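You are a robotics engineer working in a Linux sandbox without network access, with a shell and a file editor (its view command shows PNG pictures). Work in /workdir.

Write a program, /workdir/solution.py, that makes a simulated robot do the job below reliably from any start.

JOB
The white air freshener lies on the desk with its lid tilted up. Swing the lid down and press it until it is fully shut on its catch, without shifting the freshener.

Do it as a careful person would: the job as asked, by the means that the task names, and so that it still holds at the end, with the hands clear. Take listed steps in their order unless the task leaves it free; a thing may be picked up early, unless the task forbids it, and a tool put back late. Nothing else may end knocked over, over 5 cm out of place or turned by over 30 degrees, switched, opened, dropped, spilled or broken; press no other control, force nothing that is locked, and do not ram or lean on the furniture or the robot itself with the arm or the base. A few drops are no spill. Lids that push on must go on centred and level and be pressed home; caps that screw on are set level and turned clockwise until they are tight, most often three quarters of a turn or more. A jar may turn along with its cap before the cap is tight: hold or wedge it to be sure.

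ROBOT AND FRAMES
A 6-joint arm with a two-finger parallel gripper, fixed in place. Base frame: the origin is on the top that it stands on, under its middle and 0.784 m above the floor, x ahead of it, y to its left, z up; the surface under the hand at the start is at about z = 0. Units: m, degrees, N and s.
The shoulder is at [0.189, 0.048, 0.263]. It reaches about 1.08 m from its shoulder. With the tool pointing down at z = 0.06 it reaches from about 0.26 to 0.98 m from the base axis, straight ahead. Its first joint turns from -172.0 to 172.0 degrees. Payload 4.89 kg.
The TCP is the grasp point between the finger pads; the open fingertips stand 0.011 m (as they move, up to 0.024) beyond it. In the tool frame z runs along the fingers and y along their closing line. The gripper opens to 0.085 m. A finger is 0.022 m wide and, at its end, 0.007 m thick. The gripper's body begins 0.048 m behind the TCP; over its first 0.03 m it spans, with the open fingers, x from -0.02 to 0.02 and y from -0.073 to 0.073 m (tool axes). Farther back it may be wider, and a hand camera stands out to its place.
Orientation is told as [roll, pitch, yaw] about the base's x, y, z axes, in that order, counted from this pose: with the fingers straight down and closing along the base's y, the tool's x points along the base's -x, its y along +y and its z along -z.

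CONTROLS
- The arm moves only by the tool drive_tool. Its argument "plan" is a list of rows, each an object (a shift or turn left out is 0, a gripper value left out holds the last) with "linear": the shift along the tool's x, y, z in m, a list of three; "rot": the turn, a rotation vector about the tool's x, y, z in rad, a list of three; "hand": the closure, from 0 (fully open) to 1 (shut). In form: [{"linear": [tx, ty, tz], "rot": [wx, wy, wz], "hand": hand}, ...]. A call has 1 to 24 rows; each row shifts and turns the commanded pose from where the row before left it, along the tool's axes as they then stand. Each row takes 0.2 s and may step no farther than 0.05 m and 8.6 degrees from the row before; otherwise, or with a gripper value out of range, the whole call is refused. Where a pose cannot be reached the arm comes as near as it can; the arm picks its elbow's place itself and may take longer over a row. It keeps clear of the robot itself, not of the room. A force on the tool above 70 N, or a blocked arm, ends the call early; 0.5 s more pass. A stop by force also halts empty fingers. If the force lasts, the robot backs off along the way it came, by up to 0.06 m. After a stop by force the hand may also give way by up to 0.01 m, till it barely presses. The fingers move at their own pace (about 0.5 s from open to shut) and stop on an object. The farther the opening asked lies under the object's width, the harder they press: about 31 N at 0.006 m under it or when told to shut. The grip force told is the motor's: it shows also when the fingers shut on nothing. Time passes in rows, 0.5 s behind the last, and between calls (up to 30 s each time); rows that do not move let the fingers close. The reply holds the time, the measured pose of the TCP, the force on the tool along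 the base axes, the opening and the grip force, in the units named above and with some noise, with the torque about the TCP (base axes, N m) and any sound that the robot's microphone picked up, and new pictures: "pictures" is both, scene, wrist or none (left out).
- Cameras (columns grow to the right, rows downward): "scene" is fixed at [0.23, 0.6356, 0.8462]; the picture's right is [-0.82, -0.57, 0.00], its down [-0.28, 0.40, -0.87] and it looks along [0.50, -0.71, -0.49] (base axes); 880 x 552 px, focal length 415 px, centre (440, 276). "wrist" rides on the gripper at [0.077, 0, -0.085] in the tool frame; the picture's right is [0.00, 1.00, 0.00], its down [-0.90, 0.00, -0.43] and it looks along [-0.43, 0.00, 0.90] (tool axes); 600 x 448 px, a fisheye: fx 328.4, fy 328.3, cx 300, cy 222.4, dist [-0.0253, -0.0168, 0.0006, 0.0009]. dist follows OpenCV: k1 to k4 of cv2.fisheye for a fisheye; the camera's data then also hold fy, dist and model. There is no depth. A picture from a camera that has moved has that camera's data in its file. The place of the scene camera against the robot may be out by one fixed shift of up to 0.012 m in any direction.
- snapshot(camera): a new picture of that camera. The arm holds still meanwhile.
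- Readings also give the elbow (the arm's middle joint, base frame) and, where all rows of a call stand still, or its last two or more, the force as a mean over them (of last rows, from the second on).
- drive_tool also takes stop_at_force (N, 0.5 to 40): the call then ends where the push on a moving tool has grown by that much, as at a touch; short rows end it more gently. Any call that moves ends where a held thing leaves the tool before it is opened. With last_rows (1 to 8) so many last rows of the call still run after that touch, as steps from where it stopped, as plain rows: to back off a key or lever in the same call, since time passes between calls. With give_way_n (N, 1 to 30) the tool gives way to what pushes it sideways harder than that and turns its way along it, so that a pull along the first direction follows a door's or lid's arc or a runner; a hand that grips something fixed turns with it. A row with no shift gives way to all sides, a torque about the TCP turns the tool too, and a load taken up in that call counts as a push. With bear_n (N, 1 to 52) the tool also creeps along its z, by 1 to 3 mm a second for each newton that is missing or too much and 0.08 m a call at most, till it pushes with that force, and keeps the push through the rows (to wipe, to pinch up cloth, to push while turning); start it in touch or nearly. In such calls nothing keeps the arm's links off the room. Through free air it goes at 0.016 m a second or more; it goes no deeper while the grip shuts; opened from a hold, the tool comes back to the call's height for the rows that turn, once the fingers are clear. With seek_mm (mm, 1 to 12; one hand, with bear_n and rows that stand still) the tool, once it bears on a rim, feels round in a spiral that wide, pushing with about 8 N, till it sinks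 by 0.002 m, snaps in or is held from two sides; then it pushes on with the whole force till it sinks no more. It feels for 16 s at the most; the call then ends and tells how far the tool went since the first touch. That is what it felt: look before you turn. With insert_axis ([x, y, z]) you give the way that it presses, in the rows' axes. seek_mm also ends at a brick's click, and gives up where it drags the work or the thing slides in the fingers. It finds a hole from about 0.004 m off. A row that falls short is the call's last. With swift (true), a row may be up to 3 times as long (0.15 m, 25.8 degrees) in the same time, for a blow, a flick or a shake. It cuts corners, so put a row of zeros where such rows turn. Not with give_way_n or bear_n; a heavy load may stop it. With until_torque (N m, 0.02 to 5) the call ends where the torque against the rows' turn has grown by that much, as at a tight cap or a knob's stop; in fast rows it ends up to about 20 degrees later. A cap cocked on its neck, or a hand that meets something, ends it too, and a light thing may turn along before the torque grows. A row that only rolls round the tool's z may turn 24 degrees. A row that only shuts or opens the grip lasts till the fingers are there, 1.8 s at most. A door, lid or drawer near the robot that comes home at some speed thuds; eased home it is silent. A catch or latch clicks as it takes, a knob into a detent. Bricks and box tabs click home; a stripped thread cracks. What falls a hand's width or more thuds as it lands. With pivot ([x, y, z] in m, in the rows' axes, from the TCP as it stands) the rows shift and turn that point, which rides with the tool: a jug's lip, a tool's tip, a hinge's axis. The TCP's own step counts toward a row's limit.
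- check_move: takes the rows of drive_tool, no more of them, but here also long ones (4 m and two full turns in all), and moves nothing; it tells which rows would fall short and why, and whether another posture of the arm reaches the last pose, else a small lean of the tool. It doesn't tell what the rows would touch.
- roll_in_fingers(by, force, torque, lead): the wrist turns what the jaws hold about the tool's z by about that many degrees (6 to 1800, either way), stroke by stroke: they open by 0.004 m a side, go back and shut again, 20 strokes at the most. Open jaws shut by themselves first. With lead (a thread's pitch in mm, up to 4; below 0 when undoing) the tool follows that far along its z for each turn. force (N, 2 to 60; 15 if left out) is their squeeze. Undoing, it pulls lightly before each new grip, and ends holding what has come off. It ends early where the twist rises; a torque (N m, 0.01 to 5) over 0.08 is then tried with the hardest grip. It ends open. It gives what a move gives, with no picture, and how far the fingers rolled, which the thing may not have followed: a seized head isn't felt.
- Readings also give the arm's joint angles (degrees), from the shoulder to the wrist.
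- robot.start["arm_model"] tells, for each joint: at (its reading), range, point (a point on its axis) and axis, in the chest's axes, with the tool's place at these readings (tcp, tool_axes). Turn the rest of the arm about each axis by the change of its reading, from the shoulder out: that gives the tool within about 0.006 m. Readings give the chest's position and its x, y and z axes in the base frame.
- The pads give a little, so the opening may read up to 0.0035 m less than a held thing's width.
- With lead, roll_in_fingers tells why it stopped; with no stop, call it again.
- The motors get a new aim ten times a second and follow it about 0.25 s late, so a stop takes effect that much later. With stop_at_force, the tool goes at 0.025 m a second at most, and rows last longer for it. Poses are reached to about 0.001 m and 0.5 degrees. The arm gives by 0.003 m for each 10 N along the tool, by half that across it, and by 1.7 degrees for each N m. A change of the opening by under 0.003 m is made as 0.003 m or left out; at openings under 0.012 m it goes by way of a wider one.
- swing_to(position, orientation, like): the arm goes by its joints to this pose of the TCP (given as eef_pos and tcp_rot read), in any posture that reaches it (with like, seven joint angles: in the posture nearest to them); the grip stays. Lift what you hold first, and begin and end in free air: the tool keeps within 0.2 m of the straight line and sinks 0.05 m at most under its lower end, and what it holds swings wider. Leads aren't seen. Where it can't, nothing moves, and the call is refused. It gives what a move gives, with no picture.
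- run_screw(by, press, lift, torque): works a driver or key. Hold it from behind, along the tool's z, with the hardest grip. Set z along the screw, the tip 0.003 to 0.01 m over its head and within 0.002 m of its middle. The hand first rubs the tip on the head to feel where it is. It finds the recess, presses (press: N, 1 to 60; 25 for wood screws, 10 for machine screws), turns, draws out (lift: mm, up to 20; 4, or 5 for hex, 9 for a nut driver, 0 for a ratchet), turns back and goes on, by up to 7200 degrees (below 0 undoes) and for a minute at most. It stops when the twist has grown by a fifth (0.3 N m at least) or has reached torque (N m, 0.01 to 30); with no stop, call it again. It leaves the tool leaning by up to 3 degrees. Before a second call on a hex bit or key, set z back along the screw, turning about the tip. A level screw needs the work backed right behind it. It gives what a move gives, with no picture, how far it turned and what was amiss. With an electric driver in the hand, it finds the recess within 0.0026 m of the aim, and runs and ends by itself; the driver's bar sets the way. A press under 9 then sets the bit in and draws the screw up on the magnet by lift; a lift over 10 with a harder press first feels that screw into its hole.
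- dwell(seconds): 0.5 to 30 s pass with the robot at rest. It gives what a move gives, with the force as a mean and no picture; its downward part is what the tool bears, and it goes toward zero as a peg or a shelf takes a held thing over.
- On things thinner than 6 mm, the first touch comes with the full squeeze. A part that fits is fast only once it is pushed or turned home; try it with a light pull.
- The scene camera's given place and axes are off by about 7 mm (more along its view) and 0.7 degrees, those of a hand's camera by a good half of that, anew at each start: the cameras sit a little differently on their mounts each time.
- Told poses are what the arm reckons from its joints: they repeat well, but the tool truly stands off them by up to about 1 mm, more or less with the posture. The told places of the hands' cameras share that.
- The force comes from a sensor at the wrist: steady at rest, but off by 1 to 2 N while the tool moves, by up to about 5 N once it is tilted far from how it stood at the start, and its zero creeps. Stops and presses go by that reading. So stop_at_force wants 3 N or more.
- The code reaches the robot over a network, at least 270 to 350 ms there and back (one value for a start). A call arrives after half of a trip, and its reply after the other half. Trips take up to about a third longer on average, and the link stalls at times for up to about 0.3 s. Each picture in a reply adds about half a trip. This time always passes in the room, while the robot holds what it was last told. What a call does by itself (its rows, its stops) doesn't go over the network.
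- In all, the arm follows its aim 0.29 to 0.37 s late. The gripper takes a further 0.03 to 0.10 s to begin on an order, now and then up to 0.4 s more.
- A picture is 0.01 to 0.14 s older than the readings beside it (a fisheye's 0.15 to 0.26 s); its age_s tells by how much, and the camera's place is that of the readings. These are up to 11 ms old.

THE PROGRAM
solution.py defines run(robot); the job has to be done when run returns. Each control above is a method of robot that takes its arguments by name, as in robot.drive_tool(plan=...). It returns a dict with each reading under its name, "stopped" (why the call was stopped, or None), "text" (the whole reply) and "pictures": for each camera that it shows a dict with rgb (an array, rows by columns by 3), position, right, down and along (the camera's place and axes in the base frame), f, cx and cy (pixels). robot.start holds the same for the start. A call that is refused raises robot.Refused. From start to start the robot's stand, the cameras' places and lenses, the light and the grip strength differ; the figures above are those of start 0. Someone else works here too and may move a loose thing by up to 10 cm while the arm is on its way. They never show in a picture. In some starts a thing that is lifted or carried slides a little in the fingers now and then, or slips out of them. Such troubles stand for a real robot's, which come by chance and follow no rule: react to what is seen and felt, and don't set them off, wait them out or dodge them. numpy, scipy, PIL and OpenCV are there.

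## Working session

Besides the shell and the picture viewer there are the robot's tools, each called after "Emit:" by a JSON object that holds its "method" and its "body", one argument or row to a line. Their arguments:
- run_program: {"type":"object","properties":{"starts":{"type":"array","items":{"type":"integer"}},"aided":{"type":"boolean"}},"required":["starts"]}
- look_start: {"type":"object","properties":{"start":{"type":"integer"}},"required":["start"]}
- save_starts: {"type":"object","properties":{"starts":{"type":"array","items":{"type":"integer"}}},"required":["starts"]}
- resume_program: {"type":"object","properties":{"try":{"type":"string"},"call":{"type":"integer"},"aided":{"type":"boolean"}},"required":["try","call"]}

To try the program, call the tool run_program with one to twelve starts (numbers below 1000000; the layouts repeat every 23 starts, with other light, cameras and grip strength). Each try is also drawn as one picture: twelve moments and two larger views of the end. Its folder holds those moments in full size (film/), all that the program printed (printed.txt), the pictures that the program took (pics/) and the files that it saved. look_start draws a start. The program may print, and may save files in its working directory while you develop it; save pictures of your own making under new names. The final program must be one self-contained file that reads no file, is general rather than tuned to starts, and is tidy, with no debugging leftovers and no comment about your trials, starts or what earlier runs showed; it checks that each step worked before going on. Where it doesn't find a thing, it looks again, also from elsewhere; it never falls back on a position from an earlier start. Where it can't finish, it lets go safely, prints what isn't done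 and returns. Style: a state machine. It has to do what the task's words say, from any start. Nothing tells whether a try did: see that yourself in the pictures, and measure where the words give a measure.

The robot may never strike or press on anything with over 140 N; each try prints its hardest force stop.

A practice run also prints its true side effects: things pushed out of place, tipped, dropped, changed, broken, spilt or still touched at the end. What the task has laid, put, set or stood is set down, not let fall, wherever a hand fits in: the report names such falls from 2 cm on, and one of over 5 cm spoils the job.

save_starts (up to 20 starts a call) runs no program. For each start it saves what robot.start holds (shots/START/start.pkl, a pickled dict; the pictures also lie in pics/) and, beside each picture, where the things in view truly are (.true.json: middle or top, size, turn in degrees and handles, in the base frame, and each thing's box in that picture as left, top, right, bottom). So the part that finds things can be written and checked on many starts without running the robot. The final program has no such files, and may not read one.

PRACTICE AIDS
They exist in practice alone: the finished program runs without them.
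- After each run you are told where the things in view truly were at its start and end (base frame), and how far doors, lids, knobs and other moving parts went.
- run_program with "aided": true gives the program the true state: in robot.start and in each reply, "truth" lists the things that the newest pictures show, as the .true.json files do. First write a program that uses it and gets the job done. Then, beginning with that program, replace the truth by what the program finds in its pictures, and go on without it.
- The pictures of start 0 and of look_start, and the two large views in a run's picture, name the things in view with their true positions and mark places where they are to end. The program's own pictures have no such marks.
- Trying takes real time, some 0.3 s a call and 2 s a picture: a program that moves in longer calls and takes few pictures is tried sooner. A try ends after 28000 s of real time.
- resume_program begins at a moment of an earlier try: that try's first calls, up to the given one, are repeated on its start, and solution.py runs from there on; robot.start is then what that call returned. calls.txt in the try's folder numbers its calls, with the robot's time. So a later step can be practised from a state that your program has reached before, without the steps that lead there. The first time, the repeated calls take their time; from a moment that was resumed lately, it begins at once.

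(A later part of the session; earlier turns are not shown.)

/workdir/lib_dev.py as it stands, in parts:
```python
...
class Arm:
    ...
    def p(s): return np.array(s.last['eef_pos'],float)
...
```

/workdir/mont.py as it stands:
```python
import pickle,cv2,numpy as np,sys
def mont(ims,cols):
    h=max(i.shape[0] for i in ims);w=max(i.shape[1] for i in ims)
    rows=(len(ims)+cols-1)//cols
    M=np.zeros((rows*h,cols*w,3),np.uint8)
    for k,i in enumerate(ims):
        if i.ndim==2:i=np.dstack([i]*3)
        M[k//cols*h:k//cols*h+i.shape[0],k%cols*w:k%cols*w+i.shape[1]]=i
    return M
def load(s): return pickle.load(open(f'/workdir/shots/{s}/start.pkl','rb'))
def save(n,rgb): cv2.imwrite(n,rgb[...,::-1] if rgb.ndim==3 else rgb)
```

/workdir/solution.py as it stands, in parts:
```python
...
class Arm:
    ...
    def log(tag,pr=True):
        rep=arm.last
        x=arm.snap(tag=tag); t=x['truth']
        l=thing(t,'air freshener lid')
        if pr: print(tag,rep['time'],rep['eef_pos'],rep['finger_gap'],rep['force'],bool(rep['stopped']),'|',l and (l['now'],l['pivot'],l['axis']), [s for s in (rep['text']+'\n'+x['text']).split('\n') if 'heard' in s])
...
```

Emit:
{"method": "run_program", "body": {
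  "starts": [19,7,0],
  "aided": true
}}

```text
start 19: the program ran to its end; ended at 62 s after 45 calls; force stops 0; side effects: none; picture: runs/006_start19/film.png
truly, at the start (base frame, m): air freshener lid middle [0.473, -0.03, 0.163], turned to 92.0 degrees (shut 0.0, open 92.0)
truly, at the end (base frame, m): air freshener lid middle [0.544, -0.07, 0.054], turned to -0.0 degrees (shut 0.0, open 92.0); air freshener middle [0.543, -0.069, 0.034], turned -121.0 degrees; gold candle middle [0.496, -0.217, 0.025], turned -126.0 degrees; small spray bottle trigger middle [0.786, 0.171, 0.18], turned to -0.0 degrees (shut 0.0, open 20.0); toy zebra middle [0.84, 0.101, 0.429], turned -162.0 degrees; small spray bottle middle [0.778, 0.142, 0.112], turned -105.0 degrees; socket switch middle [0.491, -0.416, 0.07], turned to -6.0 degrees (shut -6.0, open 6.0); gold candle middle [0.453, -0.379, 0.031], turned -115.0 degrees
truly, parts that move: air freshener lid turns from 0 (shut) to 92 (open) degrees: 92 at the start, -0 to 92 on the way, -0 at the end; small spray bottle trigger turns from 0 (shut) to 20 (open) degrees: -0 at the start, -0 to -0 on the way, -0 at the end; socket switch turns from -6 (shut) to 6 (open) degrees: -6 at the start, -6 to -6 on the way, -6 at the end; air freshener lid catch slides from 0 (shut) to 4 (open) mm: -0 at the start, -0 to -0 on the way, -0 at the end; air freshener press arm slides from 0 (shut) to 4 (open) mm: -0 at the start, -0 to -0 on the way, -0 at the end
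.0, 0.2, 0.9] False | (92.0, [0.465, -0.023, 0.068], [-0.51, -0.86, -0.02]) []
astride 17.5 [0.4575, -0.0247, 0.2544] 0.0452 [1.6, -0.3, 1.4] False | (92.0, [0.464, -0.022, 0.068], [-0.52, -0.86, -0.02]) []
th75 21.2 [0.5039, -0.0526, 0.2442] 0.0452 [-0.2, 0.4, 0.2] False | (75.3, [0.464, -0.022, 0.068], [-0.52, -0.86, -0.02]) []
th60 24.6 [0.5364, -0.0714, 0.2196] 0.0611 [0.0, 0.4, 0.8] False | (59.6, [0.464, -0.022, 0.068], [-0.52, -0.86, -0.02]) []
th45 28.0 [0.5568, -0.0839, 0.1818] 0.0853 [0.8, -0.1, 0.9] False | (43.9, [0.463, -0.022, 0.068], [-0.52, -0.86, -0.02]) []
th35 30.8 [0.5732, -0.0939, 0.1544] 0.0853 [0.4, 0.0, 1.0] False | (32.7, [0.463, -0.021, 0.068], [-0.52, -0.86, -0.02]) []
th30 33.0 [0.5799, -0.0975, 0.1405] 0.0853 [0.0, 0.4, 0.7] False | (26.9, [0.463, -0.021, 0.068], [-0.52, -0.86, -0.02]) []
th25 35.2 [0.5855, -0.1016, 0.1248] 0.0853 [-0.2, 0.5, 0.7] False | (1.8, [0.463, -0.021, 0.068], [-0.52, -0.86, -0.02]) []
fwd 37.3 [0.5898, -0.1043, 0.1248] 0.0853 [-0.4, 0.3, 0.2] False | (1.8, [0.463, -0.021, 0.068], [-0.52, -0.86, -0.02]) []
fwd 39.5 [0.594, -0.1067, 0.1249] 0.0853 [-0.1, 0.7, 0.8] False | (1.8, [0.463, -0.021, 0.068], [-0.52, -0.86, -0.02]) []
fwd 41.6 [0.5982, -0.1093, 0.125] 0.0853 [-0.3, 0.4, 0.6] False | (1.8, [0.463, -0.021, 0.068], [-0.52, -0.86, -0.02]) []
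fwd 43.8 [0.6029, -0.1116, 0.1247] 0.0853 [-0.6, 0.1, 0.5] False | (1.8, [0.463, -0.021, 0.068], [-0.52, -0.86, -0.02]) []
down_view 46.4 [0.5483, -0.0789, 0.3005] 0.0853 [0.4, 0.2, 0.0] False | (1.8, [0.463, -0.021, 0.068], [-0.52, -0.86, -0.02]) []
down_close 48.9 [0.6084, -0.1146, 0.1398] 0.0 [0.2, 0.6, 0.7] False | (1.8, [0.463, -0.021, 0.068], [-0.52, -0.86, -0.02]) []
down_closer 50.7 [0.608, -0.1154, 0.1056] 0.0 [-0.1, 0.2, 0.6] False | (1.8, [0.463, -0.021, 0.068], [-0.52, -0.86, -0.02]) []
STOP stopped in row 15: the force on the tool changed by as much as was asked; the commanded pose now lies on the row's line, as far along as the tool got
press 55.0 [0.6085, -0.1155, 0.0832] 0.0 [-0.3, 0.3, 3.1] True | (-0.0, [0.463, -0.021, 0.068], [-0.52, -0.86, -0.02]) ['heard: click']
shut_close 57.0 [0.6076, -0.1142, 0.1396] 0.0 [0.2, 0.4, 0.2] False | (-0.0, [0.463, -0.021, 0.068], [-0.52, -0.86, -0.02]) []
shut_side 59.0 [0.5555, -0.1643, 0.1392] 0.0853 [-0.2, 0.7, 0.8] False | (-0.0, [0.463, -0.021, 0.068], [-0.52, -0.86, -0.02]) []
shut_view 61.7 [0.548, -0.0788, 0.3004] 0.0853 [0.3, 0.3, 0.2] False | (-0.0, [0.463, -0.021, 0.068], [-0.52, -0.86, -0.02]) []

start 7: the program ran to its end; ended at 60 s after 45 calls; force stops 0; side effects: none; picture: runs/006_start7/film.png
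truly, at the start (base frame, m): air freshener lid middle [0.437, -0.065, 0.163], turned to 92.0 degrees (shut 0.0, open 92.0); air freshener lid catch middle [0.597, -0.158, 0.044], slid to -0.0 (shut 0.0, open 0.004); battery middle [0.584, -0.151, 0.027], turned 149.0 degrees; battery middle [0.568, -0.141, 0.027], turned 149.0 degrees; gold candle middle [0.46, -0.252, 0.025], turned -126.0 degrees; air freshener middle [0.51, -0.105, 0.034], turned -121.0 degrees; refill can middle [0.491, -0.096, 0.03], turned -121.0 degrees; socket switch middle [0.455, -0.451, 0.07], turned to -6.0 degrees (shut -6.0, open 6.0)
truly, at the end (base frame, m): air freshener lid middle [0.509, -0.106, 0.054], turned to -0.0 degrees (shut 0.0, open 92.0); air freshener middle [0.508, -0.104, 0.034], turned -121.0 degrees; gold candle middle [0.46, -0.252, 0.025], turned -126.0 degrees; socket switch middle [0.455, -0.451, 0.07], turned to -6.0 degrees (shut -6.0, open 6.0); gold candle middle [0.417, -0.414, 0.031], turned -115.0 degrees
truly, parts that move: air freshener lid turns from 0 (shut) to 92 (open) degrees: 92 at the start, -0 to 92 on the way, -0 at the end; air freshener lid catch slides from 0 (shut) to 4 (open) mm: -0 at the start, -0 to -0 on the way, -0 at the end; socket switch turns from -6 (shut) to 6 (open) degrees: -6 at the start, -6 to -6 on the way, -6 at the end; air freshener press arm slides from 0 (shut) to 4 (open) mm: -0 at the start, -0 to -0 on the way, -0 at the end
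 0.6, -0.1] False | (92.0, [0.43, -0.059, 0.068], [-0.51, -0.86, -0.02]) []
astride 16.9 [0.4281, -0.063, 0.2538] 0.0451 [0.4, 0.3, 0.3] False | (92.0, [0.43, -0.059, 0.068], [-0.51, -0.86, -0.02]) []
th75 20.6 [0.4756, -0.0925, 0.2441] 0.0451 [-0.3, 0.0, -0.7] False | (73.0, [0.43, -0.058, 0.068], [-0.51, -0.86, -0.02]) []
th60 23.9 [0.5071, -0.1111, 0.2191] 0.0611 [0.0, 0.2, -0.1] False | (57.4, [0.43, -0.058, 0.068], [-0.51, -0.86, -0.02]) []
th45 27.1 [0.5271, -0.1239, 0.1817] 0.0851 [1.3, -0.2, 0.7] False | (40.4, [0.428, -0.057, 0.068], [-0.52, -0.86, -0.02]) []
th35 29.9 [0.5443, -0.1336, 0.1543] 0.0851 [0.0, 0.3, -0.1] False | (1.8, [0.428, -0.057, 0.068], [-0.52, -0.86, -0.02]) []
th30 31.9 [0.5514, -0.1372, 0.1406] 0.0851 [0.1, -0.1, -0.3] False | (1.8, [0.428, -0.057, 0.068], [-0.52, -0.86, -0.02]) []
th25 34.0 [0.5559, -0.1414, 0.125] 0.0851 [0.2, 0.4, 0.1] False | (1.8, [0.428, -0.057, 0.068], [-0.52, -0.86, -0.02]) []
fwd 36.0 [0.5606, -0.1444, 0.1251] 0.0851 [-0.4, 0.8, -0.9] False | (1.8, [0.428, -0.057, 0.068], [-0.52, -0.86, -0.02]) []
fwd 37.9 [0.5647, -0.1465, 0.1252] 0.0851 [-0.7, 0.6, -0.1] False | (1.8, [0.428, -0.057, 0.068], [-0.52, -0.86, -0.02]) []
fwd 39.9 [0.5697, -0.1492, 0.1252] 0.0851 [-0.3, 0.3, -0.2] False | (1.8, [0.428, -0.057, 0.068], [-0.52, -0.86, -0.02]) []
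fwd 41.9 [0.5743, -0.1517, 0.125] 0.0851 [-0.5, 0.8, -0.8] False | (1.8, [0.428, -0.057, 0.068], [-0.52, -0.86, -0.02]) []
down_view 44.3 [0.518, -0.1174, 0.3] 0.0851 [0.2, -0.2, -1.0] False | (1.8, [0.428, -0.057, 0.068], [-0.52, -0.86, -0.02]) []
down_close 46.7 [0.5792, -0.1537, 0.1393] 0.0 [0.2, 0.2, 0.3] False | (1.8, [0.428, -0.057, 0.068], [-0.52, -0.86, -0.02]) []
down_closer 48.3 [0.5795, -0.1553, 0.1052] 0.0 [-0.1, 0.3, 0.0] False | (1.8, [0.428, -0.057, 0.068], [-0.52, -0.86, -0.02]) []
STOP stopped in row 15: the force on the tool changed by as much as was asked; the commanded pose now lies on the row's line, as far along as the tool got
press 52.7 [0.5798, -0.1553, 0.0822] 0.0 [0.1, -0.2, 1.9] True | (-0.0, [0.428, -0.057, 0.068], [-0.52, -0.86, -0.02]) ['heard: click']
shut_close 54.6 [0.5786, -0.1537, 0.1392] 0.0 [-0.5, 0.7, -1.0] False | (-0.0, [0.428, -0.057, 0.068], [-0.52, -0.86, -0.02]) []
shut_side 56.4 [0.526, -0.2042, 0.1404] 0.0851 [0.1, 0.2, -0.3] False | (-0.0, [0.428, -0.057, 0.068], [-0.52, -0.86, -0.02]) []
shut_view 59.0 [0.5196, -0.118, 0.2997] 0.0851 [0.3, -0.5, -1.1] False | (-0.0, [0.428, -0.057, 0.068], [-0.52, -0.86, -0.02]) []

start 0: the program ran to its end; ended at 63 s after 45 calls; force stops 0; side effects: none; picture: runs/006_start0/film.png
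truly, at the start (base frame, m): air freshener lid middle [0.508, 0.006, 0.163], turned to 92.0 degrees (shut 0.0, open 92.0); socket switch middle [0.526, -0.38, 0.07], turned to -6.0 degrees (shut -6.0, open 6.0); toy tiger middle [0.389, -0.387, 0.017], turned 114.0 degrees; artificial flower pot middle [0.204, -0.451, 0.093], turned -149.0 degrees; gold candle middle [0.488, -0.344, 0.031], turned -115.0 degrees
truly, at the end (base frame, m): air freshener lid middle [0.581, -0.036, 0.054], turned to -0.0 degrees (shut 0.0, open 92.0); air freshener middle [0.579, -0.034, 0.034], turned -121.0 degrees; gold candle middle [0.531, -0.182, 0.025], turned -126.0 degrees; lid middle [0.887, 0.053, 0.21], turned -125.0 degrees; small spray bottle trigger middle [0.821, 0.207, 0.18], turned to -0.0 degrees (shut 0.0, open 20.0); toy zebra middle [0.876, 0.136, 0.429], turned -162.0 degrees; small spray bottle middle [0.813, 0.177, 0.112], turned -105.0 degrees; water bottle middle [0.887, 0.053, 0.107], turned -125.0 degrees; socket switch middle [0.526, -0.38, 0.07], turned to -6.0 degrees (shut -6.0, open 6.0); gold candle middle [0.488, -0.344, 0.031], turned -115.0 degrees
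truly, parts that move: air freshener lid turns from 0 (shut) to 92 (open) degrees: 92 at the start, -0 to 92 on the way, -0 at the end; socket switch turns from -6 (shut) to 6 (open) degrees: -6 at the start, -6 to -6 on the way, -6 at the end; small spray bottle trigger turns from 0 (shut) to 20 (open) degrees: -0 at the start, -0 to -0 on the way, -0 at the end; air freshener lid catch slides from 0 (shut) to 4 (open) mm: -0 at the start, -0 to -0 on the way, -0 at the end; air freshener press arm slides from 0 (shut) to 4 (open) mm: -0 at the start, -0 to -0 on the way, -0 at the end
view 11.6 [0.5758, -0.0388, 0.3405] 0.0851 [0.0, 0.1, -0.4] False | (92.0, [0.501, 0.012, 0.068], [-0.51, -0.86, -0.02]) []
astride 17.1 [0.4936, 0.011, 0.2532] 0.0451 [0.9, -0.3, 0.4] False | (92.0, [0.501, 0.012, 0.068], [-0.51, -0.86, -0.02]) []
th75 20.9 [0.5402, -0.0177, 0.2442] 0.0451 [0.0, 0.3, 0.1] False | (75.1, [0.501, 0.012, 0.068], [-0.51, -0.86, -0.02]) []
th60 24.3 [0.5711, -0.0368, 0.2195] 0.0611 [0.1, 0.2, 0.4] False | (59.9, [0.501, 0.012, 0.068], [-0.51, -0.86, -0.02]) []
th45 27.8 [0.5929, -0.0491, 0.1817] 0.0851 [0.7, -0.6, 0.8] False | (44.0, [0.5, 0.013, 0.068], [-0.51, -0.86, -0.02]) []
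th35 30.6 [0.6094, -0.0597, 0.1545] 0.0851 [0.4, -0.1, 0.2] False | (32.5, [0.5, 0.013, 0.068], [-0.51, -0.86, -0.02]) []
th30 32.8 [0.6162, -0.0626, 0.1403] 0.0851 [0.3, -0.1, -0.2] False | (26.8, [0.5, 0.013, 0.068], [-0.51, -0.86, -0.02]) []
th25 35.1 [0.6214, -0.0663, 0.1251] 0.0851 [-0.2, 0.1, 0.2] False | (1.8, [0.5, 0.013, 0.068], [-0.51, -0.86, -0.02]) []
fwd 37.2 [0.6258, -0.069, 0.1249] 0.0851 [0.1, 0.0, -0.2] False | (1.8, [0.5, 0.013, 0.068], [-0.51, -0.86, -0.02]) []
fwd 39.4 [0.6296, -0.0714, 0.1252] 0.0851 [-0.1, 0.0, -0.4] False | (1.8, [0.5, 0.013, 0.068], [-0.51, -0.86, -0.02]) []
fwd 41.6 [0.6343, -0.0743, 0.125] 0.0851 [0.1, 0.7, -0.5] False | (1.8, [0.5, 0.013, 0.068], [-0.51, -0.86, -0.02]) []
fwd 43.7 [0.6389, -0.077, 0.1249] 0.0851 [-0.1, -0.1, -0.6] False | (1.8, [0.5, 0.013, 0.068], [-0.51, -0.86, -0.02]) []
down_view 46.3 [0.5838, -0.043, 0.3005] 0.0851 [0.2, 0.1, -0.6] False | (1.8, [0.5, 0.013, 0.068], [-0.51, -0.86, -0.02]) []
down_close 48.8 [0.6443, -0.0803, 0.14] 0.0 [0.3, 0.0, 0.1] False | (1.8, [0.5, 0.013, 0.068], [-0.51, -0.86, -0.02]) []
down_closer 50.6 [0.6442, -0.0794, 0.1054] 0.0 [0.2, 0.1, 0.2] False | (1.8, [0.5, 0.013, 0.068], [-0.51, -0.86, -0.02]) []
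STOP stopped in row 15: the force on the tool changed by as much as was asked; the commanded pose now lies on the row's line, as far along as the tool got
press 55.0 [0.6445, -0.0795, 0.0835] 0.0 [0.3, -0.2, 2.3] True | (-0.0, [0.5, 0.013, 0.068], [-0.51, -0.86, -0.02]) ['heard: click']
shut_close 56.9 [0.6436, -0.0798, 0.1394] 0.0 [0.3, -0.1, -1.0] False | (-0.0, [0.5, 0.013, 0.068], [-0.51, -0.86, -0.02]) []
shut_side 59.7 [0.5915, -0.1303, 0.1407] 0.0851 [0.3, 0.2, -0.4] False | (-0.0, [0.5, 0.013, 0.068], [-0.51, -0.86, -0.02]) []
shut_view 62.2 [0.584, -0.0432, 0.2998] 0.0851 [0.2, 0.2, -0.7] False | (-0.0, [0.5, 0.013, 0.068], [-0.51, -0.86, -0.02]) []
```

```bash
cd /workdir; python3 -c "
from mont import *
ims=[]
for run,tags in [('006_start19',['ring-45','ring-15','view','astride']),('006_start7',['view','down_view','down_close','shut_side']),('006_start0',['ring-45','view','down_view','shut_close'])]:
    S=pickle.load(open(f'runs/{run}/shots.pkl','rb'))
    ims+=[[s for s in S if s['tag']==t][0]['cam']['rgb'] for t in tags]
save('v/a.png',cv2.resize(mont(ims,4),None,fx=.8,fy=.8,interpolation=cv2.INTER_AREA))
"
```

```text
(no output)
```

View /workdir/v/a.png

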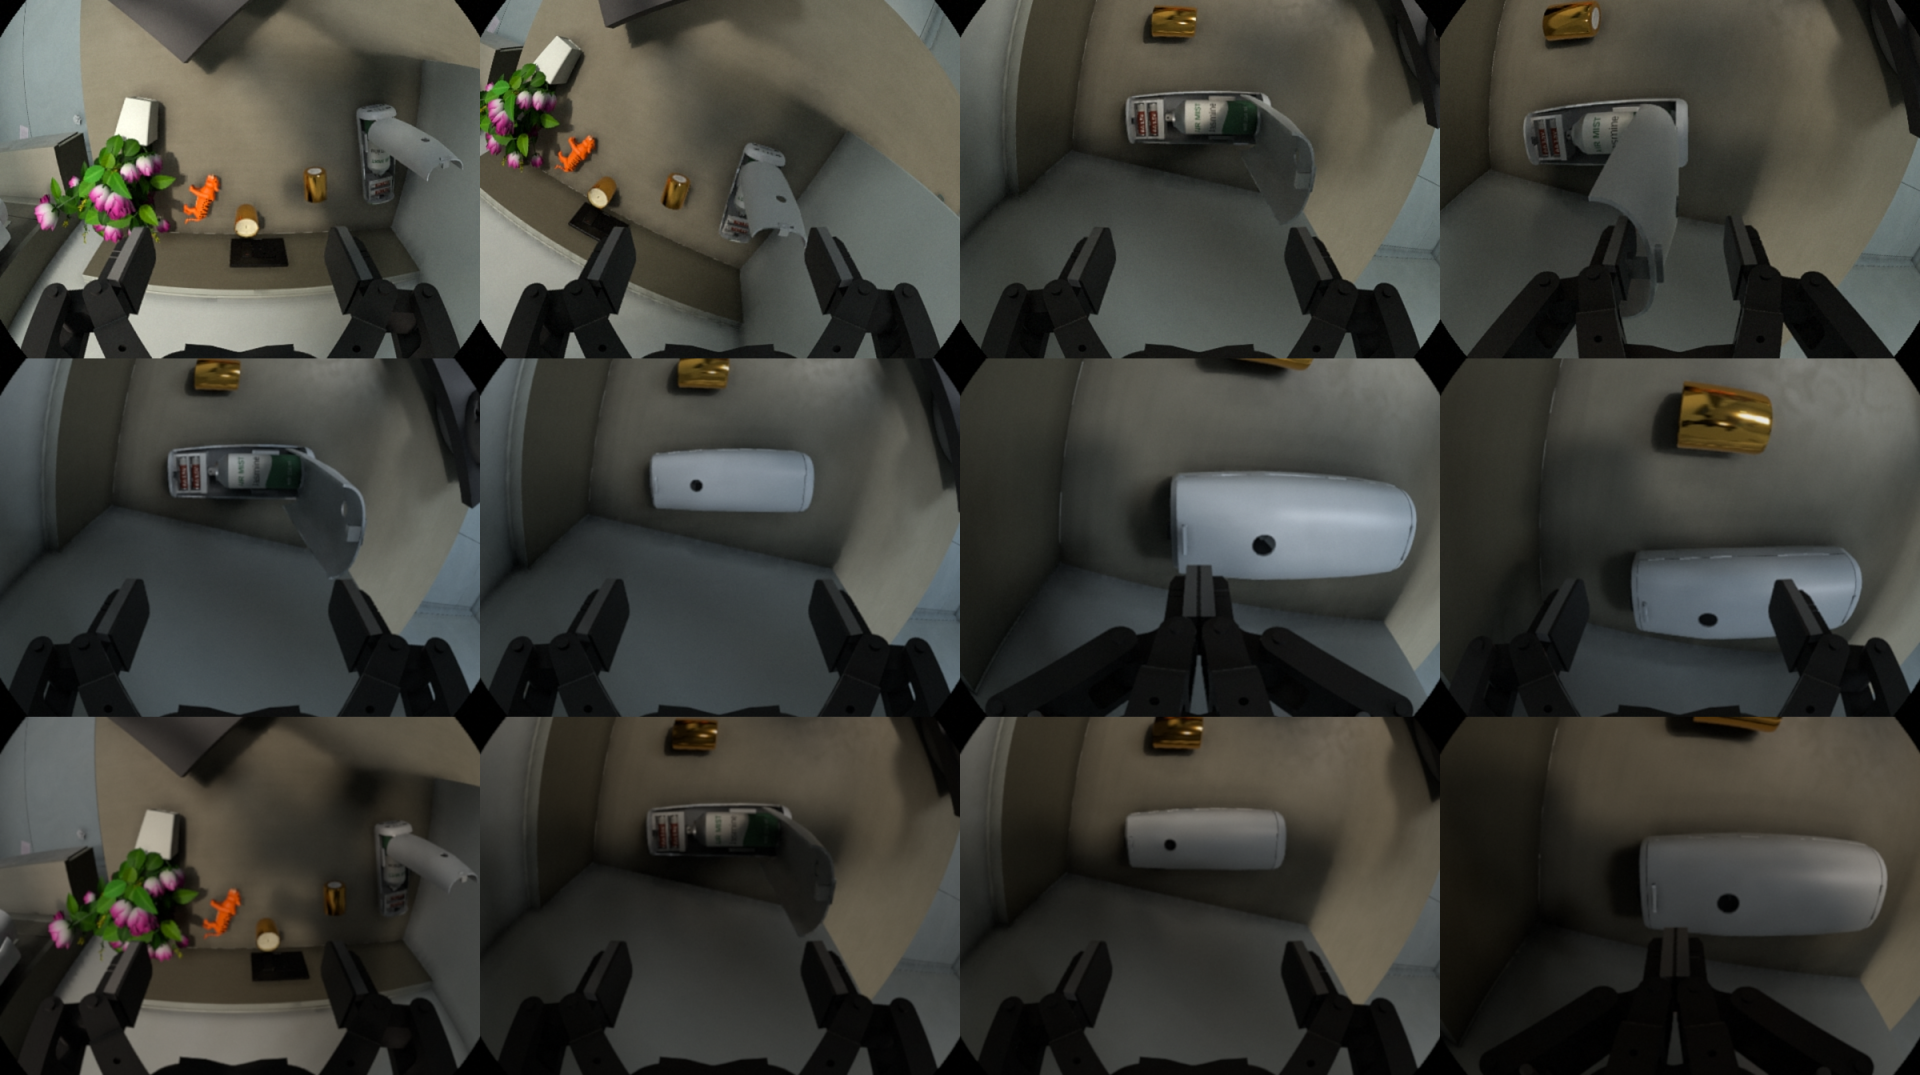

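```bash
cd /workdir; cat > vis.py <<'E'
from collections import namedtuple

import cv2
import numpy as np
from scipy.optimize import minimize

UP = np.array([0.0, 0.0, 1.0])

LID_LENGTH = 0.19
HINGE_HEIGHT = 0.068

DESK, WHITE, GREY, DARK = (100, 93, 80), (175, 175, 178), (105, 105, 108), (42, 42, 44)
GREEN, RED = (24, 54, 36), (110, 52, 46)
CELL = 0.002
CHANNEL_WEIGHTS = np.array([1.0, 3.0, 2.0], np.float32)


class Place(namedtuple("Place", "x y yaw")):
    def at(self, along, across, height):
        c, s = np.cos(np.radians(self.yaw)), np.sin(np.radians(self.yaw))
        return np.stack(np.broadcast_arrays(self.x + c * along - s * across,
                                            self.y + s * along + c * across, height), -1)

    def local(self, point):
        c, s = np.cos(np.radians(self.yaw)), np.sin(np.radians(self.yaw))
        dx, dy = point[0] - self.x, point[1] - self.y
        return np.array([c * dx + s * dy, c * dy - s * dx, point[2]])


def colour_features(rgb):
    rgb = rgb.astype(np.float32)
    red, green, blue = np.moveaxis(np.log(rgb + 0.15 * rgb.mean() + 1), -1, 0)
    return np.dstack([(red + green + blue) / 3, red - green, (red + green) / 2 - blue]) * CHANNEL_WEIGHTS


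class Model:
    def __init__(self, lid_up):
        self.lid_up = lid_up
        u, v = np.meshgrid(np.arange(-0.025, 0.212, CELL), np.arange(-0.055, 0.056, CELL))
        colour = np.full(u.shape + (3,), DESK, np.float32)
        height = np.full(u.shape, 0.04)

        def paint(region, rgb, z):
            colour[region] = rgb
            height[region] = np.broadcast_to(z, u.shape)[region]

        def box(u0, u1, v0, v1):
            return (u > u0) & (u < u1) & (v > v0) & (v < v1)

        half_width = np.interp(u, [-0.013, -0.008, 0.0, 0.11, 0.188, 0.199], [0.028, 0.038, 0.0415, 0.0415, 0.037, 0.028])
        paint(box(-0.014, 0.200, -half_width, half_width), WHITE, 0.04)
        if lid_up:
            can_top = 0.03 + np.sqrt(np.maximum(0.026 ** 2 - v ** 2, 0))
            paint(box(0.002, 0.194, 0.004 - half_width, half_width - 0.004), DARK, 0.038)
            paint(box(0.004, 0.056, -0.026, 0.026), GREEN, can_top)
            paint(box(0.056, 0.114, -0.026, 0.026), WHITE, can_top)
            paint(box(0.114, 0.126, -0.016, 0.016), GREY, 0.045)
            paint(box(0.144, 0.194, -0.032, 0.032), WHITE, 0.036)
            for middle in (0.161, 0.181):
                paint(box(middle - 0.007, middle + 0.007, -0.028, 0.028), GREY, 0.034)
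                paint(box(middle - 0.007, middle + 0.007, -0.014, 0.024), RED, 0.034)
        else:
            paint(np.hypot(u - 0.139, v) < 0.018, WHITE, 0.064)
            paint(np.hypot(u - 0.139, v) < 0.008, DARK, 0.064)
        self.u, self.v, self.height = u, v, height
        self.features = cv2.GaussianBlur(colour_features(colour), (0, 0), 0.8)

    def visible(self, eye):
        if not self.lid_up:
            return np.ones(self.u.shape, bool)
        hidden = np.zeros(self.u.shape, bool)
        for face in (0.0, 0.022):
            t = (face - self.u) / (eye[0] - self.u + 1e-9)
            v, z = self.v + t * (eye[1] - self.v), self.height + t * (eye[2] - self.height)
            hidden |= (t > 0) & (t < 1) & (np.abs(v) < 0.042) & (z > 0.05) & (z < HINGE_HEIGHT + LID_LENGTH)
        return ~hidden


def project(picture, points):
    q = (points - picture["position"]) @ np.array([picture[k] for k in ("right", "down", "along")]).T
    radius = np.hypot(q[..., 0], q[..., 1]) + 1e-9
    angle = np.arctan2(radius, q[..., 2])
    bent = angle * np.polyval([*picture["dist"][::-1], 1.0], angle ** 2) / radius
    return ((picture["cx"] + picture["f"] * bent * q[..., 0]).astype(np.float32),
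            (picture["cy"] + picture["fy"] * bent * q[..., 1]).astype(np.float32))


def sample(picture, features, points):
    return cv2.remap(features, *project(picture, points), cv2.INTER_LINEAR, borderMode=cv2.BORDER_CONSTANT)


def candidates(picture, features, model, count=6):
    cell = 2 * CELL
    template = cv2.resize(cv2.GaussianBlur(model.features, (0, 0), 1.2), None, fx=0.5, fy=0.5, interpolation=cv2.INTER_AREA)
    steps = np.arange(-150, 151) * cell
    centre = picture["position"][:2]
    top = sample(picture, features, Place(*centre, 0.0).at(steps[None, :], steps[:, None], 0.043))
    top = cv2.GaussianBlur(top, (0, 0), 0.6)
    found = []
    for yaw in range(-180, 180, 8):
        turned = cv2.warpAffine(top, cv2.getRotationMatrix2D((150, 150), yaw, 1), top.shape[:2])
        _, score, _, (col, row) = cv2.minMaxLoc(cv2.matchTemplate(turned, template, cv2.TM_CCOEFF_NORMED))
        x, y, _ = Place(*centre, yaw).at(steps[col] - model.u[0, 0], steps[row] - model.v[0, 0], 0.0)
        found.append((score, Place(x, y, yaw)))
    return [place for _, place in sorted(found, reverse=True)[:count]]


def refine(picture, features, model, guess):
    seen = model.visible(guess.local(picture["position"]))
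    wanted = model.features[seen] - model.features[seen].mean(0)
    wanted /= np.linalg.norm(wanted)

    def moved(step):
        yaw = guess.yaw + 600 * step[2]
        return Place(*Place(*guess.at(0.1 + step[0], step[1], 0.0)[:2], yaw).at(-0.1, 0.0, 0.0)[:2], yaw)

    def mismatch(step):
        shown = sample(picture, features, moved(step).at(model.u, model.v, model.height))[seen]
        shown = shown - shown.mean(0)
        return -float((shown * wanted).sum() / (np.linalg.norm(shown) + 1e-6))

    simplex = np.vstack([np.zeros(3), 0.004 * np.eye(3)])
    best = minimize(mismatch, np.zeros(3), method="Nelder-Mead",
                    options={"initial_simplex": simplex, "xatol": 2e-4, "fatol": 1e-3})
    return -best.fun, moved(best.x), seen.mean()

MODELS = Model(True), Model(False)
def detect(picture, model):
    features = colour_features(cv2.GaussianBlur(picture["rgb"], (0, 0), 0.7))
    return sorted((refine(picture, features, model, g) for g in candidates(picture, features, model)), reverse=True)
E
cat > ev.py <<'E'
import sys,glob,json,time,pickle,os
from vis import *
from mont import load
def truth_of(t):
    l=[o for o in t if o['name']=='air freshener lid']
    return l[0] if l else None
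def data(kind):
    if kind=='start':
        for d in sorted(glob.glob('shots/*'),key=lambda x:int(x.split('/')[1])):
            s=int(d.split('/')[1]);l=truth_of(json.load(open(f'{d}/pics/000_wrist.true.json'))['things'])
            if l: yield str(s),load(s)['pictures']['wrist'],l
    else:
        for f in sorted(glob.glob(f'runs/{kind}*/shots.pkl')):
            for s in pickle.load(open(f,'rb')):
                if s['name']=='wrist' and (len(sys.argv)<3 or s['tag'] in sys.argv[2].split(',')) and truth_of(s['truth']): yield f.split('/')[1]+' '+s['tag'],s['cam'],truth_of(s['truth'])
if __name__=='__main__':
  for n,pic,l in data(sys.argv[1]):
    T=Place(*l['pivot'][:2],-31.0);o=n+' lid%3.0f'%l['now'];t=time.time()
    for m in MODELS:
        r=detect(pic,m);s,p,vis=r[0];e=T.local(p.at(.1,0,0))-[.1,0,0];dy=(p.yaw-T.yaw+180)%360-180
        wrong=[q[0] for q in r if np.linalg.norm(T.local(q[1].at(.1,0,0))-[.1,0,0])>.025 or abs((q[1].yaw-T.yaw+180)%360-180)>15]
        o+=' | %.2f v%.2f %6.1f %6.1f %6.1f w%.2f'%(s,vis,e[0]*1e3,e[1]*1e3,dy,max(wrong+[0]))
    print(o,'%.1fs'%(time.time()-t))
E
python3 ev.py start; python3 ev.py 006 ring-45,ring-15,view,over,down_view,down_close,shut_close,shut_view
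```

```text
0 lid 92 | 0.00 v0.86 -239.3 -693.1  -21.0 w0.00 | 0.00 v1.00 -479.1 -341.5  -29.0 w0.00 0.9s
1 lid 92 | 0.00 v0.98 -148.9 -700.5  -37.0 w0.00 | 0.00 v1.00 -155.2 -675.7  -37.0 w0.00 0.9s
2 lid 92 | 0.00 v0.80 -373.4 -467.9  -53.0 w0.00 | 0.00 v1.00 -474.3 -201.1   -5.0 w0.00 0.9s
3 lid 92 | 0.00 v0.85 -327.3 -342.5  -29.0 w0.00 | 0.00 v1.00 -414.4 -222.7  -37.0 w0.00 1.0s
4 lid 92 | 0.00 v0.89 -133.7 -302.7  -37.0 w0.00 | 0.00 v1.00 -350.5   41.0  -37.0 w0.00 0.9s
5 lid 92 | 0.00 v0.85 -556.1  -34.7  -37.0 w0.00 | 0.00 v1.00 -552.5  -19.2  -45.0 w0.00 1.0s
6 lid 92 | 0.00 v0.85 -473.1  -66.1  -29.0 w0.00 | 0.00 v1.00 -246.7 -559.6  -45.0 w0.00 0.9s
7 lid 92 | 0.00 v0.86 -102.9 -237.5  -45.0 w0.00 | 0.00 v1.00  -54.9 -416.3  -37.0 w0.00 0.9s
8 lid 92 | 0.00 v0.99 -183.6 -505.3  -37.0 w0.00 | 0.00 v1.00 -188.4 -505.3  -29.0 w0.00 0.9s
9 lid 92 | 0.00 v0.86 -413.9 -246.2  -37.0 w0.00 | 0.00 v1.00 -246.5 -502.6  -37.0 w0.00 0.9s
10 lid 92 | 0.00 v0.85 -359.4 -353.0  -21.0 w0.00 | 0.00 v1.00 -160.6 -747.3  -29.0 w0.00 0.9s
11 lid 92 | 0.00 v0.85 -685.5  218.0  -29.0 w0.00 | 0.00 v1.00 -497.1  -94.3  -45.0 w0.00 0.9s
12 lid 92 | 0.00 v0.86 -445.6 -319.6  -37.0 w0.00 | 0.00 v1.00 -482.4 -282.0  -37.0 w0.00 0.9s
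13 lid 92 | 0.00 v0.86 -443.2  -74.1  -45.0 w0.00 | 0.00 v1.00 -706.2  234.2  -45.0 w0.00 0.9s
14 lid 92 | 0.00 v0.88 -106.6 -831.4  -45.0 w0.00 | 0.00 v1.00 -157.6 -616.4  -45.0 w0.00 1.0s
15 lid 92 | 0.00 v0.85 -504.0  101.1  -37.0 w0.00 | 0.00 v1.00 -614.2  184.9  -45.0 w0.00 1.0s
16 lid 92 | 0.00 v0.95 -283.9 -397.7  -37.0 w0.00 | 0.00 v1.00 -682.3  190.5  -53.0 w0.00 1.0s
17 lid 92 | 0.00 v0.86 -385.9   40.8  -29.0 w0.00 | 0.00 v1.00  -93.2 -562.3  -45.0 w0.00 1.0s
18 lid 92 | 0.00 v0.85 -415.6 -184.9  -29.0 w0.00 | 0.00 v1.00 -178.6 -690.3  -53.0 w0.00 1.0s
19 lid 92 | 0.00 v0.86 -720.8  246.7  -21.0 w0.00 | 0.00 v1.00 -676.6  233.9  -37.0 w0.00 1.0s
20 lid 92 | 0.00 v0.94 -296.8 -391.6  -37.0 w0.00 | 0.00 v1.00 -448.0   -3.6  -29.0 w0.00 1.0s
21 lid 92 | 0.00 v0.86 -219.7 -205.1  -21.0 w0.00 | 0.00 v1.00 -171.6 -279.6  -45.0 w0.00 1.0s
22 lid 92 | 0.00 v0.97 -493.2 -125.9  -45.0 w0.00 | 0.00 v1.00 -476.2 -199.4  -45.0 w0.00 1.0s
23 lid 92 | 0.00 v0.85 -258.8 -462.0  -37.0 w0.00 | 0.00 v1.00 -467.1 -245.6  -21.0 w0.00 1.0s
24 lid 92 | 0.00 v0.86 -286.6 -212.8  -37.0 w0.00 | 0.00 v1.00 -257.2 -300.1  -37.0 w0.00 1.0s
25 lid 92 | 0.00 v0.86 -509.0   66.1  -37.0 w0.00 | 0.00 v1.00 -496.6   18.8  -21.0 w0.00 1.0s
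26 lid 92 | 0.00 v0.85 -635.1  144.2  -37.0 w0.00 | 0.00 v1.00 -489.6 -122.8  -29.0 w0.00 1.0s
27 lid 92 | 0.00 v0.86 -430.5 -140.7  -37.0 w0.00 | 0.00 v1.00 -334.8 -252.9  -37.0 w0.00 1.0s
28 lid 92 | 0.00 v0.90 -448.4 -324.4  -45.0 w0.00 | 0.00 v1.00 -629.1   27.5  -13.0 w0.00 1.0s
29 lid 92 | 0.00 v0.86 -500.5    9.7  -45.0 w0.00 | 0.00 v1.00 -183.7 -459.8  -45.0 w0.00 1.0s
30 lid 92 | 0.00 v0.97 -146.4 -617.9  -37.0 w0.00 | 0.00 v1.00  -88.2 -840.0  -53.0 w0.00 1.0s
31 lid 92 | 0.00 v0.85 -236.8 -558.3  -13.0 w0.00 | 0.00 v1.00 -592.0 -220.3  -69.0 w0.00 1.0s
32 lid 92 | 0.00 v0.72 -239.5 -342.2  -85.0 w0.00 | 0.00 v1.00 -455.8    1.0  -37.0 w0.00 1.0s
33 lid 92 | 0.00 v0.86 -663.1  176.2  -29.0 w0.00 | 0.00 v1.00 -403.2 -300.5  -53.0 w0.00 1.0s
34 lid 92 | 0.00 v0.86 -569.3  100.6  -29.0 w0.00 | 0.00 v1.00 -199.6 -609.9  -53.0 w0.00 1.0s
35 lid 92 | 0.00 v0.83 -187.7 -611.3  -53.0 w0.00 | 0.00 v1.00 -362.5 -256.3   -5.0 w0.00 1.0s
36 lid 92 | 0.00 v0.93 -325.8 -313.6  -37.0 w0.00 | 0.00 v1.00 -476.5  -39.8  -29.0 w0.00 1.0s
37 lid 92 | 0.00 v0.86 -475.8 -208.0   -5.0 w0.00 | 0.00 v1.00 -453.5 -184.8  -45.0 w0.00 1.0s
38 lid 92 | 0.00 v0.86 -523.9 -105.0  -29.0 w0.00 | 0.00 v1.00 -230.9 -625.8  -45.0 w0.00 1.0s
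39 lid 92 | 0.00 v0.91 -154.6 -440.2  -45.0 w0.00 | 0.00 v1.00 -428.9  -75.4  -45.0 w0.00 1.0s
006_start0 ring-45 lid 92 | 0.12 v0.88 -427.1  334.5    9.3 w0.12 | 0.00 v1.00 -502.3  178.6  -21.0 w0.00 1.0s
006_start0 ring-15 lid 92 | 0.00 v0.85 -496.3 -161.0  -53.0 w0.00 | 0.00 v1.00 -507.1 -222.1  -29.0 w0.00 1.0s
006_start0 view lid 92 | 0.00 v0.88  635.0 -134.4  123.0 w0.00 | 0.00 v1.00  535.4 -399.1   19.0 w0.00 1.0s
006_start0 over lid 92 | 0.00 v0.88  594.5   -0.7  139.0 w0.00 | 0.00 v1.00  526.2 -236.7  123.0 w0.00 0.9s
006_start0 down_view lid  2 | 0.00 v0.88  599.0  -97.3  123.0 w0.00 | 0.00 v1.00  544.5 -344.4   27.0 w0.00 0.9s
006_start0 down_close lid  2 | 0.00 v0.91  624.1  121.9  139.0 w0.00 | 0.00 v1.00  232.3  460.7 -141.0 w0.00 1.0s
006_start0 shut_close lid -0 | 0.00 v0.99  582.1   67.6   99.0 w0.00 | 0.00 v1.00  101.2  455.5 -133.0 w0.00 1.0s
006_start0 shut_view lid -0 | 0.00 v0.88  576.1 -222.7  123.0 w0.00 | 0.00 v1.00  553.1 -267.7  107.0 w0.00 1.0s
006_start19 ring-45 lid 92 | 0.00 v0.86 -423.6  206.1  -85.0 w0.00 | 0.00 v1.00 -452.2  165.9  -61.0 w0.00 1.0s
006_start19 ring-15 lid 92 | 0.00 v0.85 -458.8 -146.8  -61.0 w0.00 | 0.00 v1.00 -479.0 -165.6  -45.0 w0.00 1.0s
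006_start19 view lid 92 | 0.00 v0.78  507.0 -406.6   11.0 w0.00 | 0.00 v1.00  421.5 -440.9   75.0 w0.00 1.0s
006_start19 over lid 92 | 0.00 v0.88  -27.7 -303.0   19.0 w0.00 | 0.00 v1.00  304.5 -426.7   59.0 w0.00 1.0s
006_start19 down_view lid  2 | 0.00 v0.88  590.8 -152.8  131.0 w0.00 | 0.00 v1.00  650.0    4.6  131.0 w0.00 1.0s
006_start19 down_close lid  2 | 0.00 v0.91  594.9   86.4  131.0 w0.00 | 0.00 v1.00  558.8   60.2   83.0 w0.00 1.0s
006_start19 shut_close lid -0 | 0.00 v0.97  502.3   -1.1   83.0 w0.00 | 0.00 v1.00  558.2   60.6   83.0 w0.00 0.9s
006_start19 shut_view lid -0 | 0.00 v0.88  599.6 -103.8  123.0 w0.00 | 0.00 v1.00  491.0 -378.0   27.0 w0.00 1.0s
006_start7 ring-45 lid 92 | 0.00 v0.86 -435.7  283.9  -93.0 w0.00 | 0.00 v1.00 -463.1  103.3  -21.0 w0.00 1.0s
006_start7 ring-15 lid 92 | 0.00 v0.85 -464.3 -130.1  -45.0 w0.00 | 0.00 v1.00 -430.7 -266.6  -61.0 w0.00 1.0s
006_start7 view lid 92 | 0.00 v0.88  619.8 -188.3  115.0 w0.00 | 0.00 v1.00  394.2 -403.7    3.0 w0.00 1.0s
006_start7 over lid 92 | 0.00 v0.88  562.6  -97.9  123.0 w0.00 | 0.00 v1.00  279.2 -413.6   27.0 w0.00 1.0s
006_start7 down_view lid  2 | 0.00 v0.88  615.6 -103.6  131.0 w0.00 | 0.00 v1.00  604.9 -134.0  131.0 w0.00 1.0s
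006_start7 down_close lid  2 | 0.00 v0.93  186.2  462.1 -133.0 w0.00 | 0.00 v1.00  478.4  -18.3   75.0 w0.00 1.0s
006_start7 shut_close lid -0 | 0.00 v0.92  174.9  445.1 -141.0 w0.00 | 0.00 v1.00  174.9  445.1 -141.0 w0.00 1.0s
006_start7 shut_view lid -0 | 0.00 v0.94  390.0 -418.9   27.0 w0.00 | 0.00 v1.00  591.2 -151.4  123.0 w0.00 1.0s
```

```bash
cd /workdir; python3 - <<'E'
s=open('vis.py').read()
s=s.replace("    top = cv2.GaussianBlur(top, (0, 0), 0.6)\n","    top = cv2.GaussianBlur(top, (0, 0), 0.6)\n    floor = np.float32(0.05) * (-1) ** np.indices(top.shape).sum(0).astype(np.float32)\n")
s=s.replace("top.shape[:2])\n","top.shape[:2]) + floor\n")
open('vis.py','w').write(s)
E
python3 ev.py start; python3 ev.py 006 ring-45,ring-15,view,over,down_view,down_close,shut_close,shut_view
```

```text
0 lid 92 | 0.60 v0.91   -3.3   -9.9    2.9 w0.44 | 0.49 v1.00  268.7 -165.3 -106.0 w0.49 1.1s
1 lid 92 | 0.66 v0.90    4.8   -0.7    2.0 w0.43 | 0.44 v1.00  199.2 -435.3   77.2 w0.44 1.1s
2 lid 92 | 0.44 v0.87 -178.9  605.4  148.6 w0.44 | 0.61 v1.00  -19.1  -10.3  168.7 w0.61 1.2s
3 lid 92 | 0.72 v0.88   -2.0    2.1    1.6 w0.47 | 0.48 v1.00  203.6 -405.3   77.0 w0.48 1.1s
4 lid 92 | 0.76 v0.84    0.5   -0.6    0.4 w0.56 | 0.51 v1.00   -4.8  147.0  -15.1 w0.51 1.0s
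5 lid 92 | 0.41 v0.86   55.0  507.9  -17.2 w0.41 | 0.59 v1.00   50.1  -55.1  -21.5 w0.59 1.1s
6 lid 92 | 0.36 v0.86  -23.4 -451.9   35.8 w0.36 | 0.45 v1.00 -501.3  138.5  -40.0 w0.45 1.0s
7 lid 92 | 0.59 v0.84   -1.8   -2.5    0.1 w0.52 | 0.48 v1.00  128.7  111.1  -15.9 w0.48 1.1s
8 lid 92 | 0.56 v0.89    1.5   -5.1    0.2 w0.52 | 0.46 v1.00  347.3  321.2   56.1 w0.46 1.1s
9 lid 92 | 0.64 v0.89    0.1   -5.5    2.2 w0.43 | 0.44 v1.00  228.9 -459.7   77.0 w0.44 1.0s
10 lid 92 | 0.62 v0.92    2.0   -9.7    2.4 w0.45 | 0.43 v1.00  210.9 -408.1   77.2 w0.43 1.1s
11 lid 92 | 0.42 v0.86  -68.4  465.8 -139.1 w0.42 | 0.48 v1.00   75.4 -109.0  -37.8 w0.48 1.0s
12 lid 92 | 0.43 v0.87 -131.8  -67.4 -159.0 w0.43 | 0.53 v1.00   70.3 -797.0  114.2 w0.53 1.0s
13 lid 92 | 0.44 v0.88 -189.3  564.9  179.8 w0.44 | 0.55 v1.00  -32.2  -29.0  155.0 w0.55 1.0s
14 lid 92 | 0.72 v0.88   -3.1   -1.9    2.3 w0.49 | 0.46 v1.00  177.7 -488.6   77.5 w0.46 1.1s
15 lid 92 | 0.36 v0.93  287.3  -78.5 -102.2 w0.36 | 0.44 v1.00 -552.3  303.2  143.4 w0.44 1.0s
16 lid 92 | 0.34 v0.87  -21.7 -455.8   39.6 w0.34 | 0.47 v1.00  -86.9   -3.2  169.0 w0.47 1.0s
17 lid 92 | 0.71 v0.83    7.1   -3.0    0.6 w0.55 | 0.44 v1.00  236.2 -436.1   77.6 w0.44 1.0s
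18 lid 92 | 0.50 v0.97    1.4    0.5    1.3 w0.43 | 0.46 v1.00  294.7  289.9   58.1 w0.46 1.0s
19 lid 92 | 0.40 v0.99   38.9  486.6  -47.3 w0.40 | 0.49 v1.00 -107.2  186.5  167.5 w0.49 0.9s
20 lid 92 | 0.38 v0.87  -15.8 -449.1   40.9 w0.38 | 0.45 v1.00 -559.4  299.8  143.1 w0.45 1.0s
21 lid 92 | 0.73 v0.81   -1.0    0.8   -0.0 w0.55 | 0.52 v1.00  316.8  449.0   57.4 w0.52 1.0s
22 lid 92 | 0.41 v0.86  -62.8  461.7 -139.7 w0.41 | 0.50 v1.00  283.7  246.5    3.4 w0.50 1.0s
23 lid 92 | 0.66 v0.89   -4.6    1.6    2.1 w0.46 | 0.48 v1.00  192.6 -480.5   77.3 w0.48 1.0s
24 lid 92 | 0.46 v0.83 -108.8  -10.6 -152.8 w0.46 | 0.47 v1.00  222.2  390.6   59.0 w0.47 1.1s
25 lid 92 | 0.34 v0.89   70.2 -351.5 -134.5 w0.34 | 0.52 v1.00  484.3   26.1    2.8 w0.52 1.1s
26 lid 92 | 0.38 v0.87 -176.6  646.1  146.3 w0.38 | 0.56 v1.00  -19.5  -38.1  156.1 w0.56 1.1s
27 lid 92 | 0.51 v0.93   -2.1   -3.7    2.2 w0.48 | 0.54 v1.00  221.8  126.5 -130.0 w0.54 1.0s
28 lid 92 | 0.43 v0.89 -188.5  597.4  153.7 w0.43 | 0.59 v1.00   19.3  -33.4  161.9 w0.59 1.0s
29 lid 92 | 0.69 v0.88   -0.6   -2.9    1.3 w0.51 | 0.43 v1.00  112.0 -162.5   78.6 w0.43 1.0s
30 lid 92 | 0.71 v0.88    1.7   -2.0    1.1 w0.45 | 0.43 v1.00  219.5 -384.4   76.4 w0.43 1.0s
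31 lid 92 | 0.67 v0.89   -4.9   -3.8    2.7 w0.48 | 0.42 v1.00  155.2 -943.9 -153.8 w0.42 1.0s
32 lid 92 | 0.45 v0.96    0.7   -8.9   -1.0 w0.40 | 0.44 v1.00  -96.8 -312.8  -70.2 w0.44 1.1s
33 lid 92 | 0.34 v0.89 -175.1  649.7  143.1 w0.34 | 0.60 v1.00   22.6  -50.5  153.5 w0.60 1.1s
34 lid 92 | 0.66 v0.79    5.4   -2.8    1.4 w0.37 | 0.47 v1.00 -555.8  263.4  -38.8 w0.47 1.1s
35 lid 92 | 0.61 v0.90   -1.4   -6.2    1.6 w0.44 | 0.45 v1.00  392.8 -142.5 -173.4 w0.45 1.0s
36 lid 92 | 0.37 v0.87  -32.9 -453.0   41.4 w0.37 | 0.45 v1.00 -539.1  204.8  -39.8 w0.45 1.0s
37 lid 92 | 0.43 v0.88 -185.6  612.1  152.0 w0.43 | 0.60 v1.00  -18.0  -13.4  167.4 w0.60 1.1s
38 lid 92 | 0.39 v0.85   14.5 -484.5   65.3 w0.39 | 0.40 v1.00  382.9 -178.7   24.4 w0.40 1.1s
39 lid 92 | 0.70 v0.87    2.1    1.8    0.9 w0.53 | 0.43 v1.00  128.5  105.7  -15.4 w0.43 1.0s
006_start0 ring-45 lid 92 | 0.41 v0.84 -203.3 -453.0  130.8 w0.41 | 0.56 v1.00   -8.3  124.0 -119.3 w0.56 1.0s
006_start0 ring-15 lid 92 | 0.38 v0.86   13.8 -486.2   80.4 w0.38 | 0.57 v1.00  -17.6   45.4   29.0 w0.57 1.0s
006_start0 view lid 92 | 0.62 v0.84   -0.4   -2.3    0.1 w0.19 | 0.50 v1.00  347.5  297.1   51.6 w0.50 1.0s
006_start0 over lid 92 | 0.33 v0.87 -509.5  239.8  -49.8 w0.33 | 0.50 v1.00  252.1  289.4   51.6 w0.50 1.1s
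006_start0 down_view lid  2 | 0.30 v0.88 -427.2  213.1  -59.5 w0.30 | 0.70 v1.00   -2.2   -1.1   -0.1 w0.61 1.0s
006_start0 down_close lid  2 | 0.29 v0.84   49.7  -23.4 -156.5 w0.29 | 0.62 v1.00  348.2  216.1   40.7 w0.62 0.9s
006_start0 shut_close lid -0 | 0.26 v0.88  213.2   99.0  -50.4 w0.26 | 0.66 v1.00  351.1  219.0   40.5 w0.66 1.0s
006_start0 shut_view lid -0 | 0.33 v0.88 -386.0  242.3  -23.9 w0.33 | 0.71 v1.00   -2.7   -1.8   -0.5 w0.61 1.0s
006_start19 ring-45 lid 92 | 0.41 v0.85 -194.5 -451.4  125.9 w0.41 | 0.54 v1.00  -21.5   76.4 -123.0 w0.54 1.0s
006_start19 ring-15 lid 92 | 0.39 v0.85 -178.0 -434.3  113.9 w0.39 | 0.52 v1.00   -4.8   61.8   47.5 w0.52 1.0s
006_start19 view lid 92 | 0.72 v0.84    0.6    2.1    0.4 w0.24 | 0.50 v1.00  338.5  302.4   52.1 w0.50 1.0s
006_start19 over lid 92 | 0.33 v0.87 -509.6  240.0  -55.4 w0.33 | 0.44 v1.00  362.3 -193.7  -95.0 w0.44 1.1s
006_start19 down_view lid  2 | 0.34 v0.84   75.2   -8.9  -85.5 w0.34 | 0.81 v1.00   -3.3    2.4   -0.0 w0.73 1.0s
006_start19 down_close lid  2 | 0.30 v0.87  223.9  -25.3  -68.5 w0.30 | 0.68 v1.00  360.3  234.5 -140.6 w0.68 1.0s
006_start19 shut_close lid -0 | 0.31 v0.86  220.5  -26.4  -69.7 w0.31 | 0.69 v1.00  -25.6    3.0   -2.6 w0.69 1.0s
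006_start19 shut_view lid -0 | 0.34 v0.84   75.8  -10.7  -88.3 w0.34 | 0.82 v1.00   -3.6    1.4   -0.2 w0.73 1.0s
006_start7 ring-45 lid 92 | 0.42 v0.86   15.2 -490.2   76.9 w0.42 | 0.57 v1.00  -34.3   61.3 -126.2 w0.57 1.0s
006_start7 ring-15 lid 92 | 0.38 v0.86 -184.2 -443.3  111.4 w0.38 | 0.51 v1.00  -28.9   31.2   41.8 w0.51 1.0s
006_start7 view lid 92 | 0.75 v0.84    2.1   -3.4    0.4 w0.37 | 0.47 v1.00 -444.5 -167.3  116.9 w0.47 1.0s
006_start7 over lid 92 | 0.34 v0.87 -511.0  241.0  -52.1 w0.34 | 0.54 v1.00 -463.0 -223.4 -157.9 w0.54 1.0s
006_start7 down_view lid  2 | 0.30 v0.84   76.1  -13.9  -94.3 w0.30 | 0.86 v1.00   -2.2   -2.5   -0.5 w0.78 1.0s
006_start7 down_close lid  2 | 0.28 v0.86  233.5  -26.5  -70.7 w0.28 | 0.70 v1.00  -45.4    3.3  177.0 w0.70 0.9s
006_start7 shut_close lid -0 | 0.29 v0.86  229.9  -33.0  -67.1 w0.29 | 0.72 v1.00  -45.6    2.5  176.5 w0.72 1.0s
006_start7 shut_view lid -0 | 0.34 v0.88 -390.8  244.6  -27.3 w0.34 | 0.87 v1.00   -3.5   -2.7   -0.8 w0.79 1.0s
```

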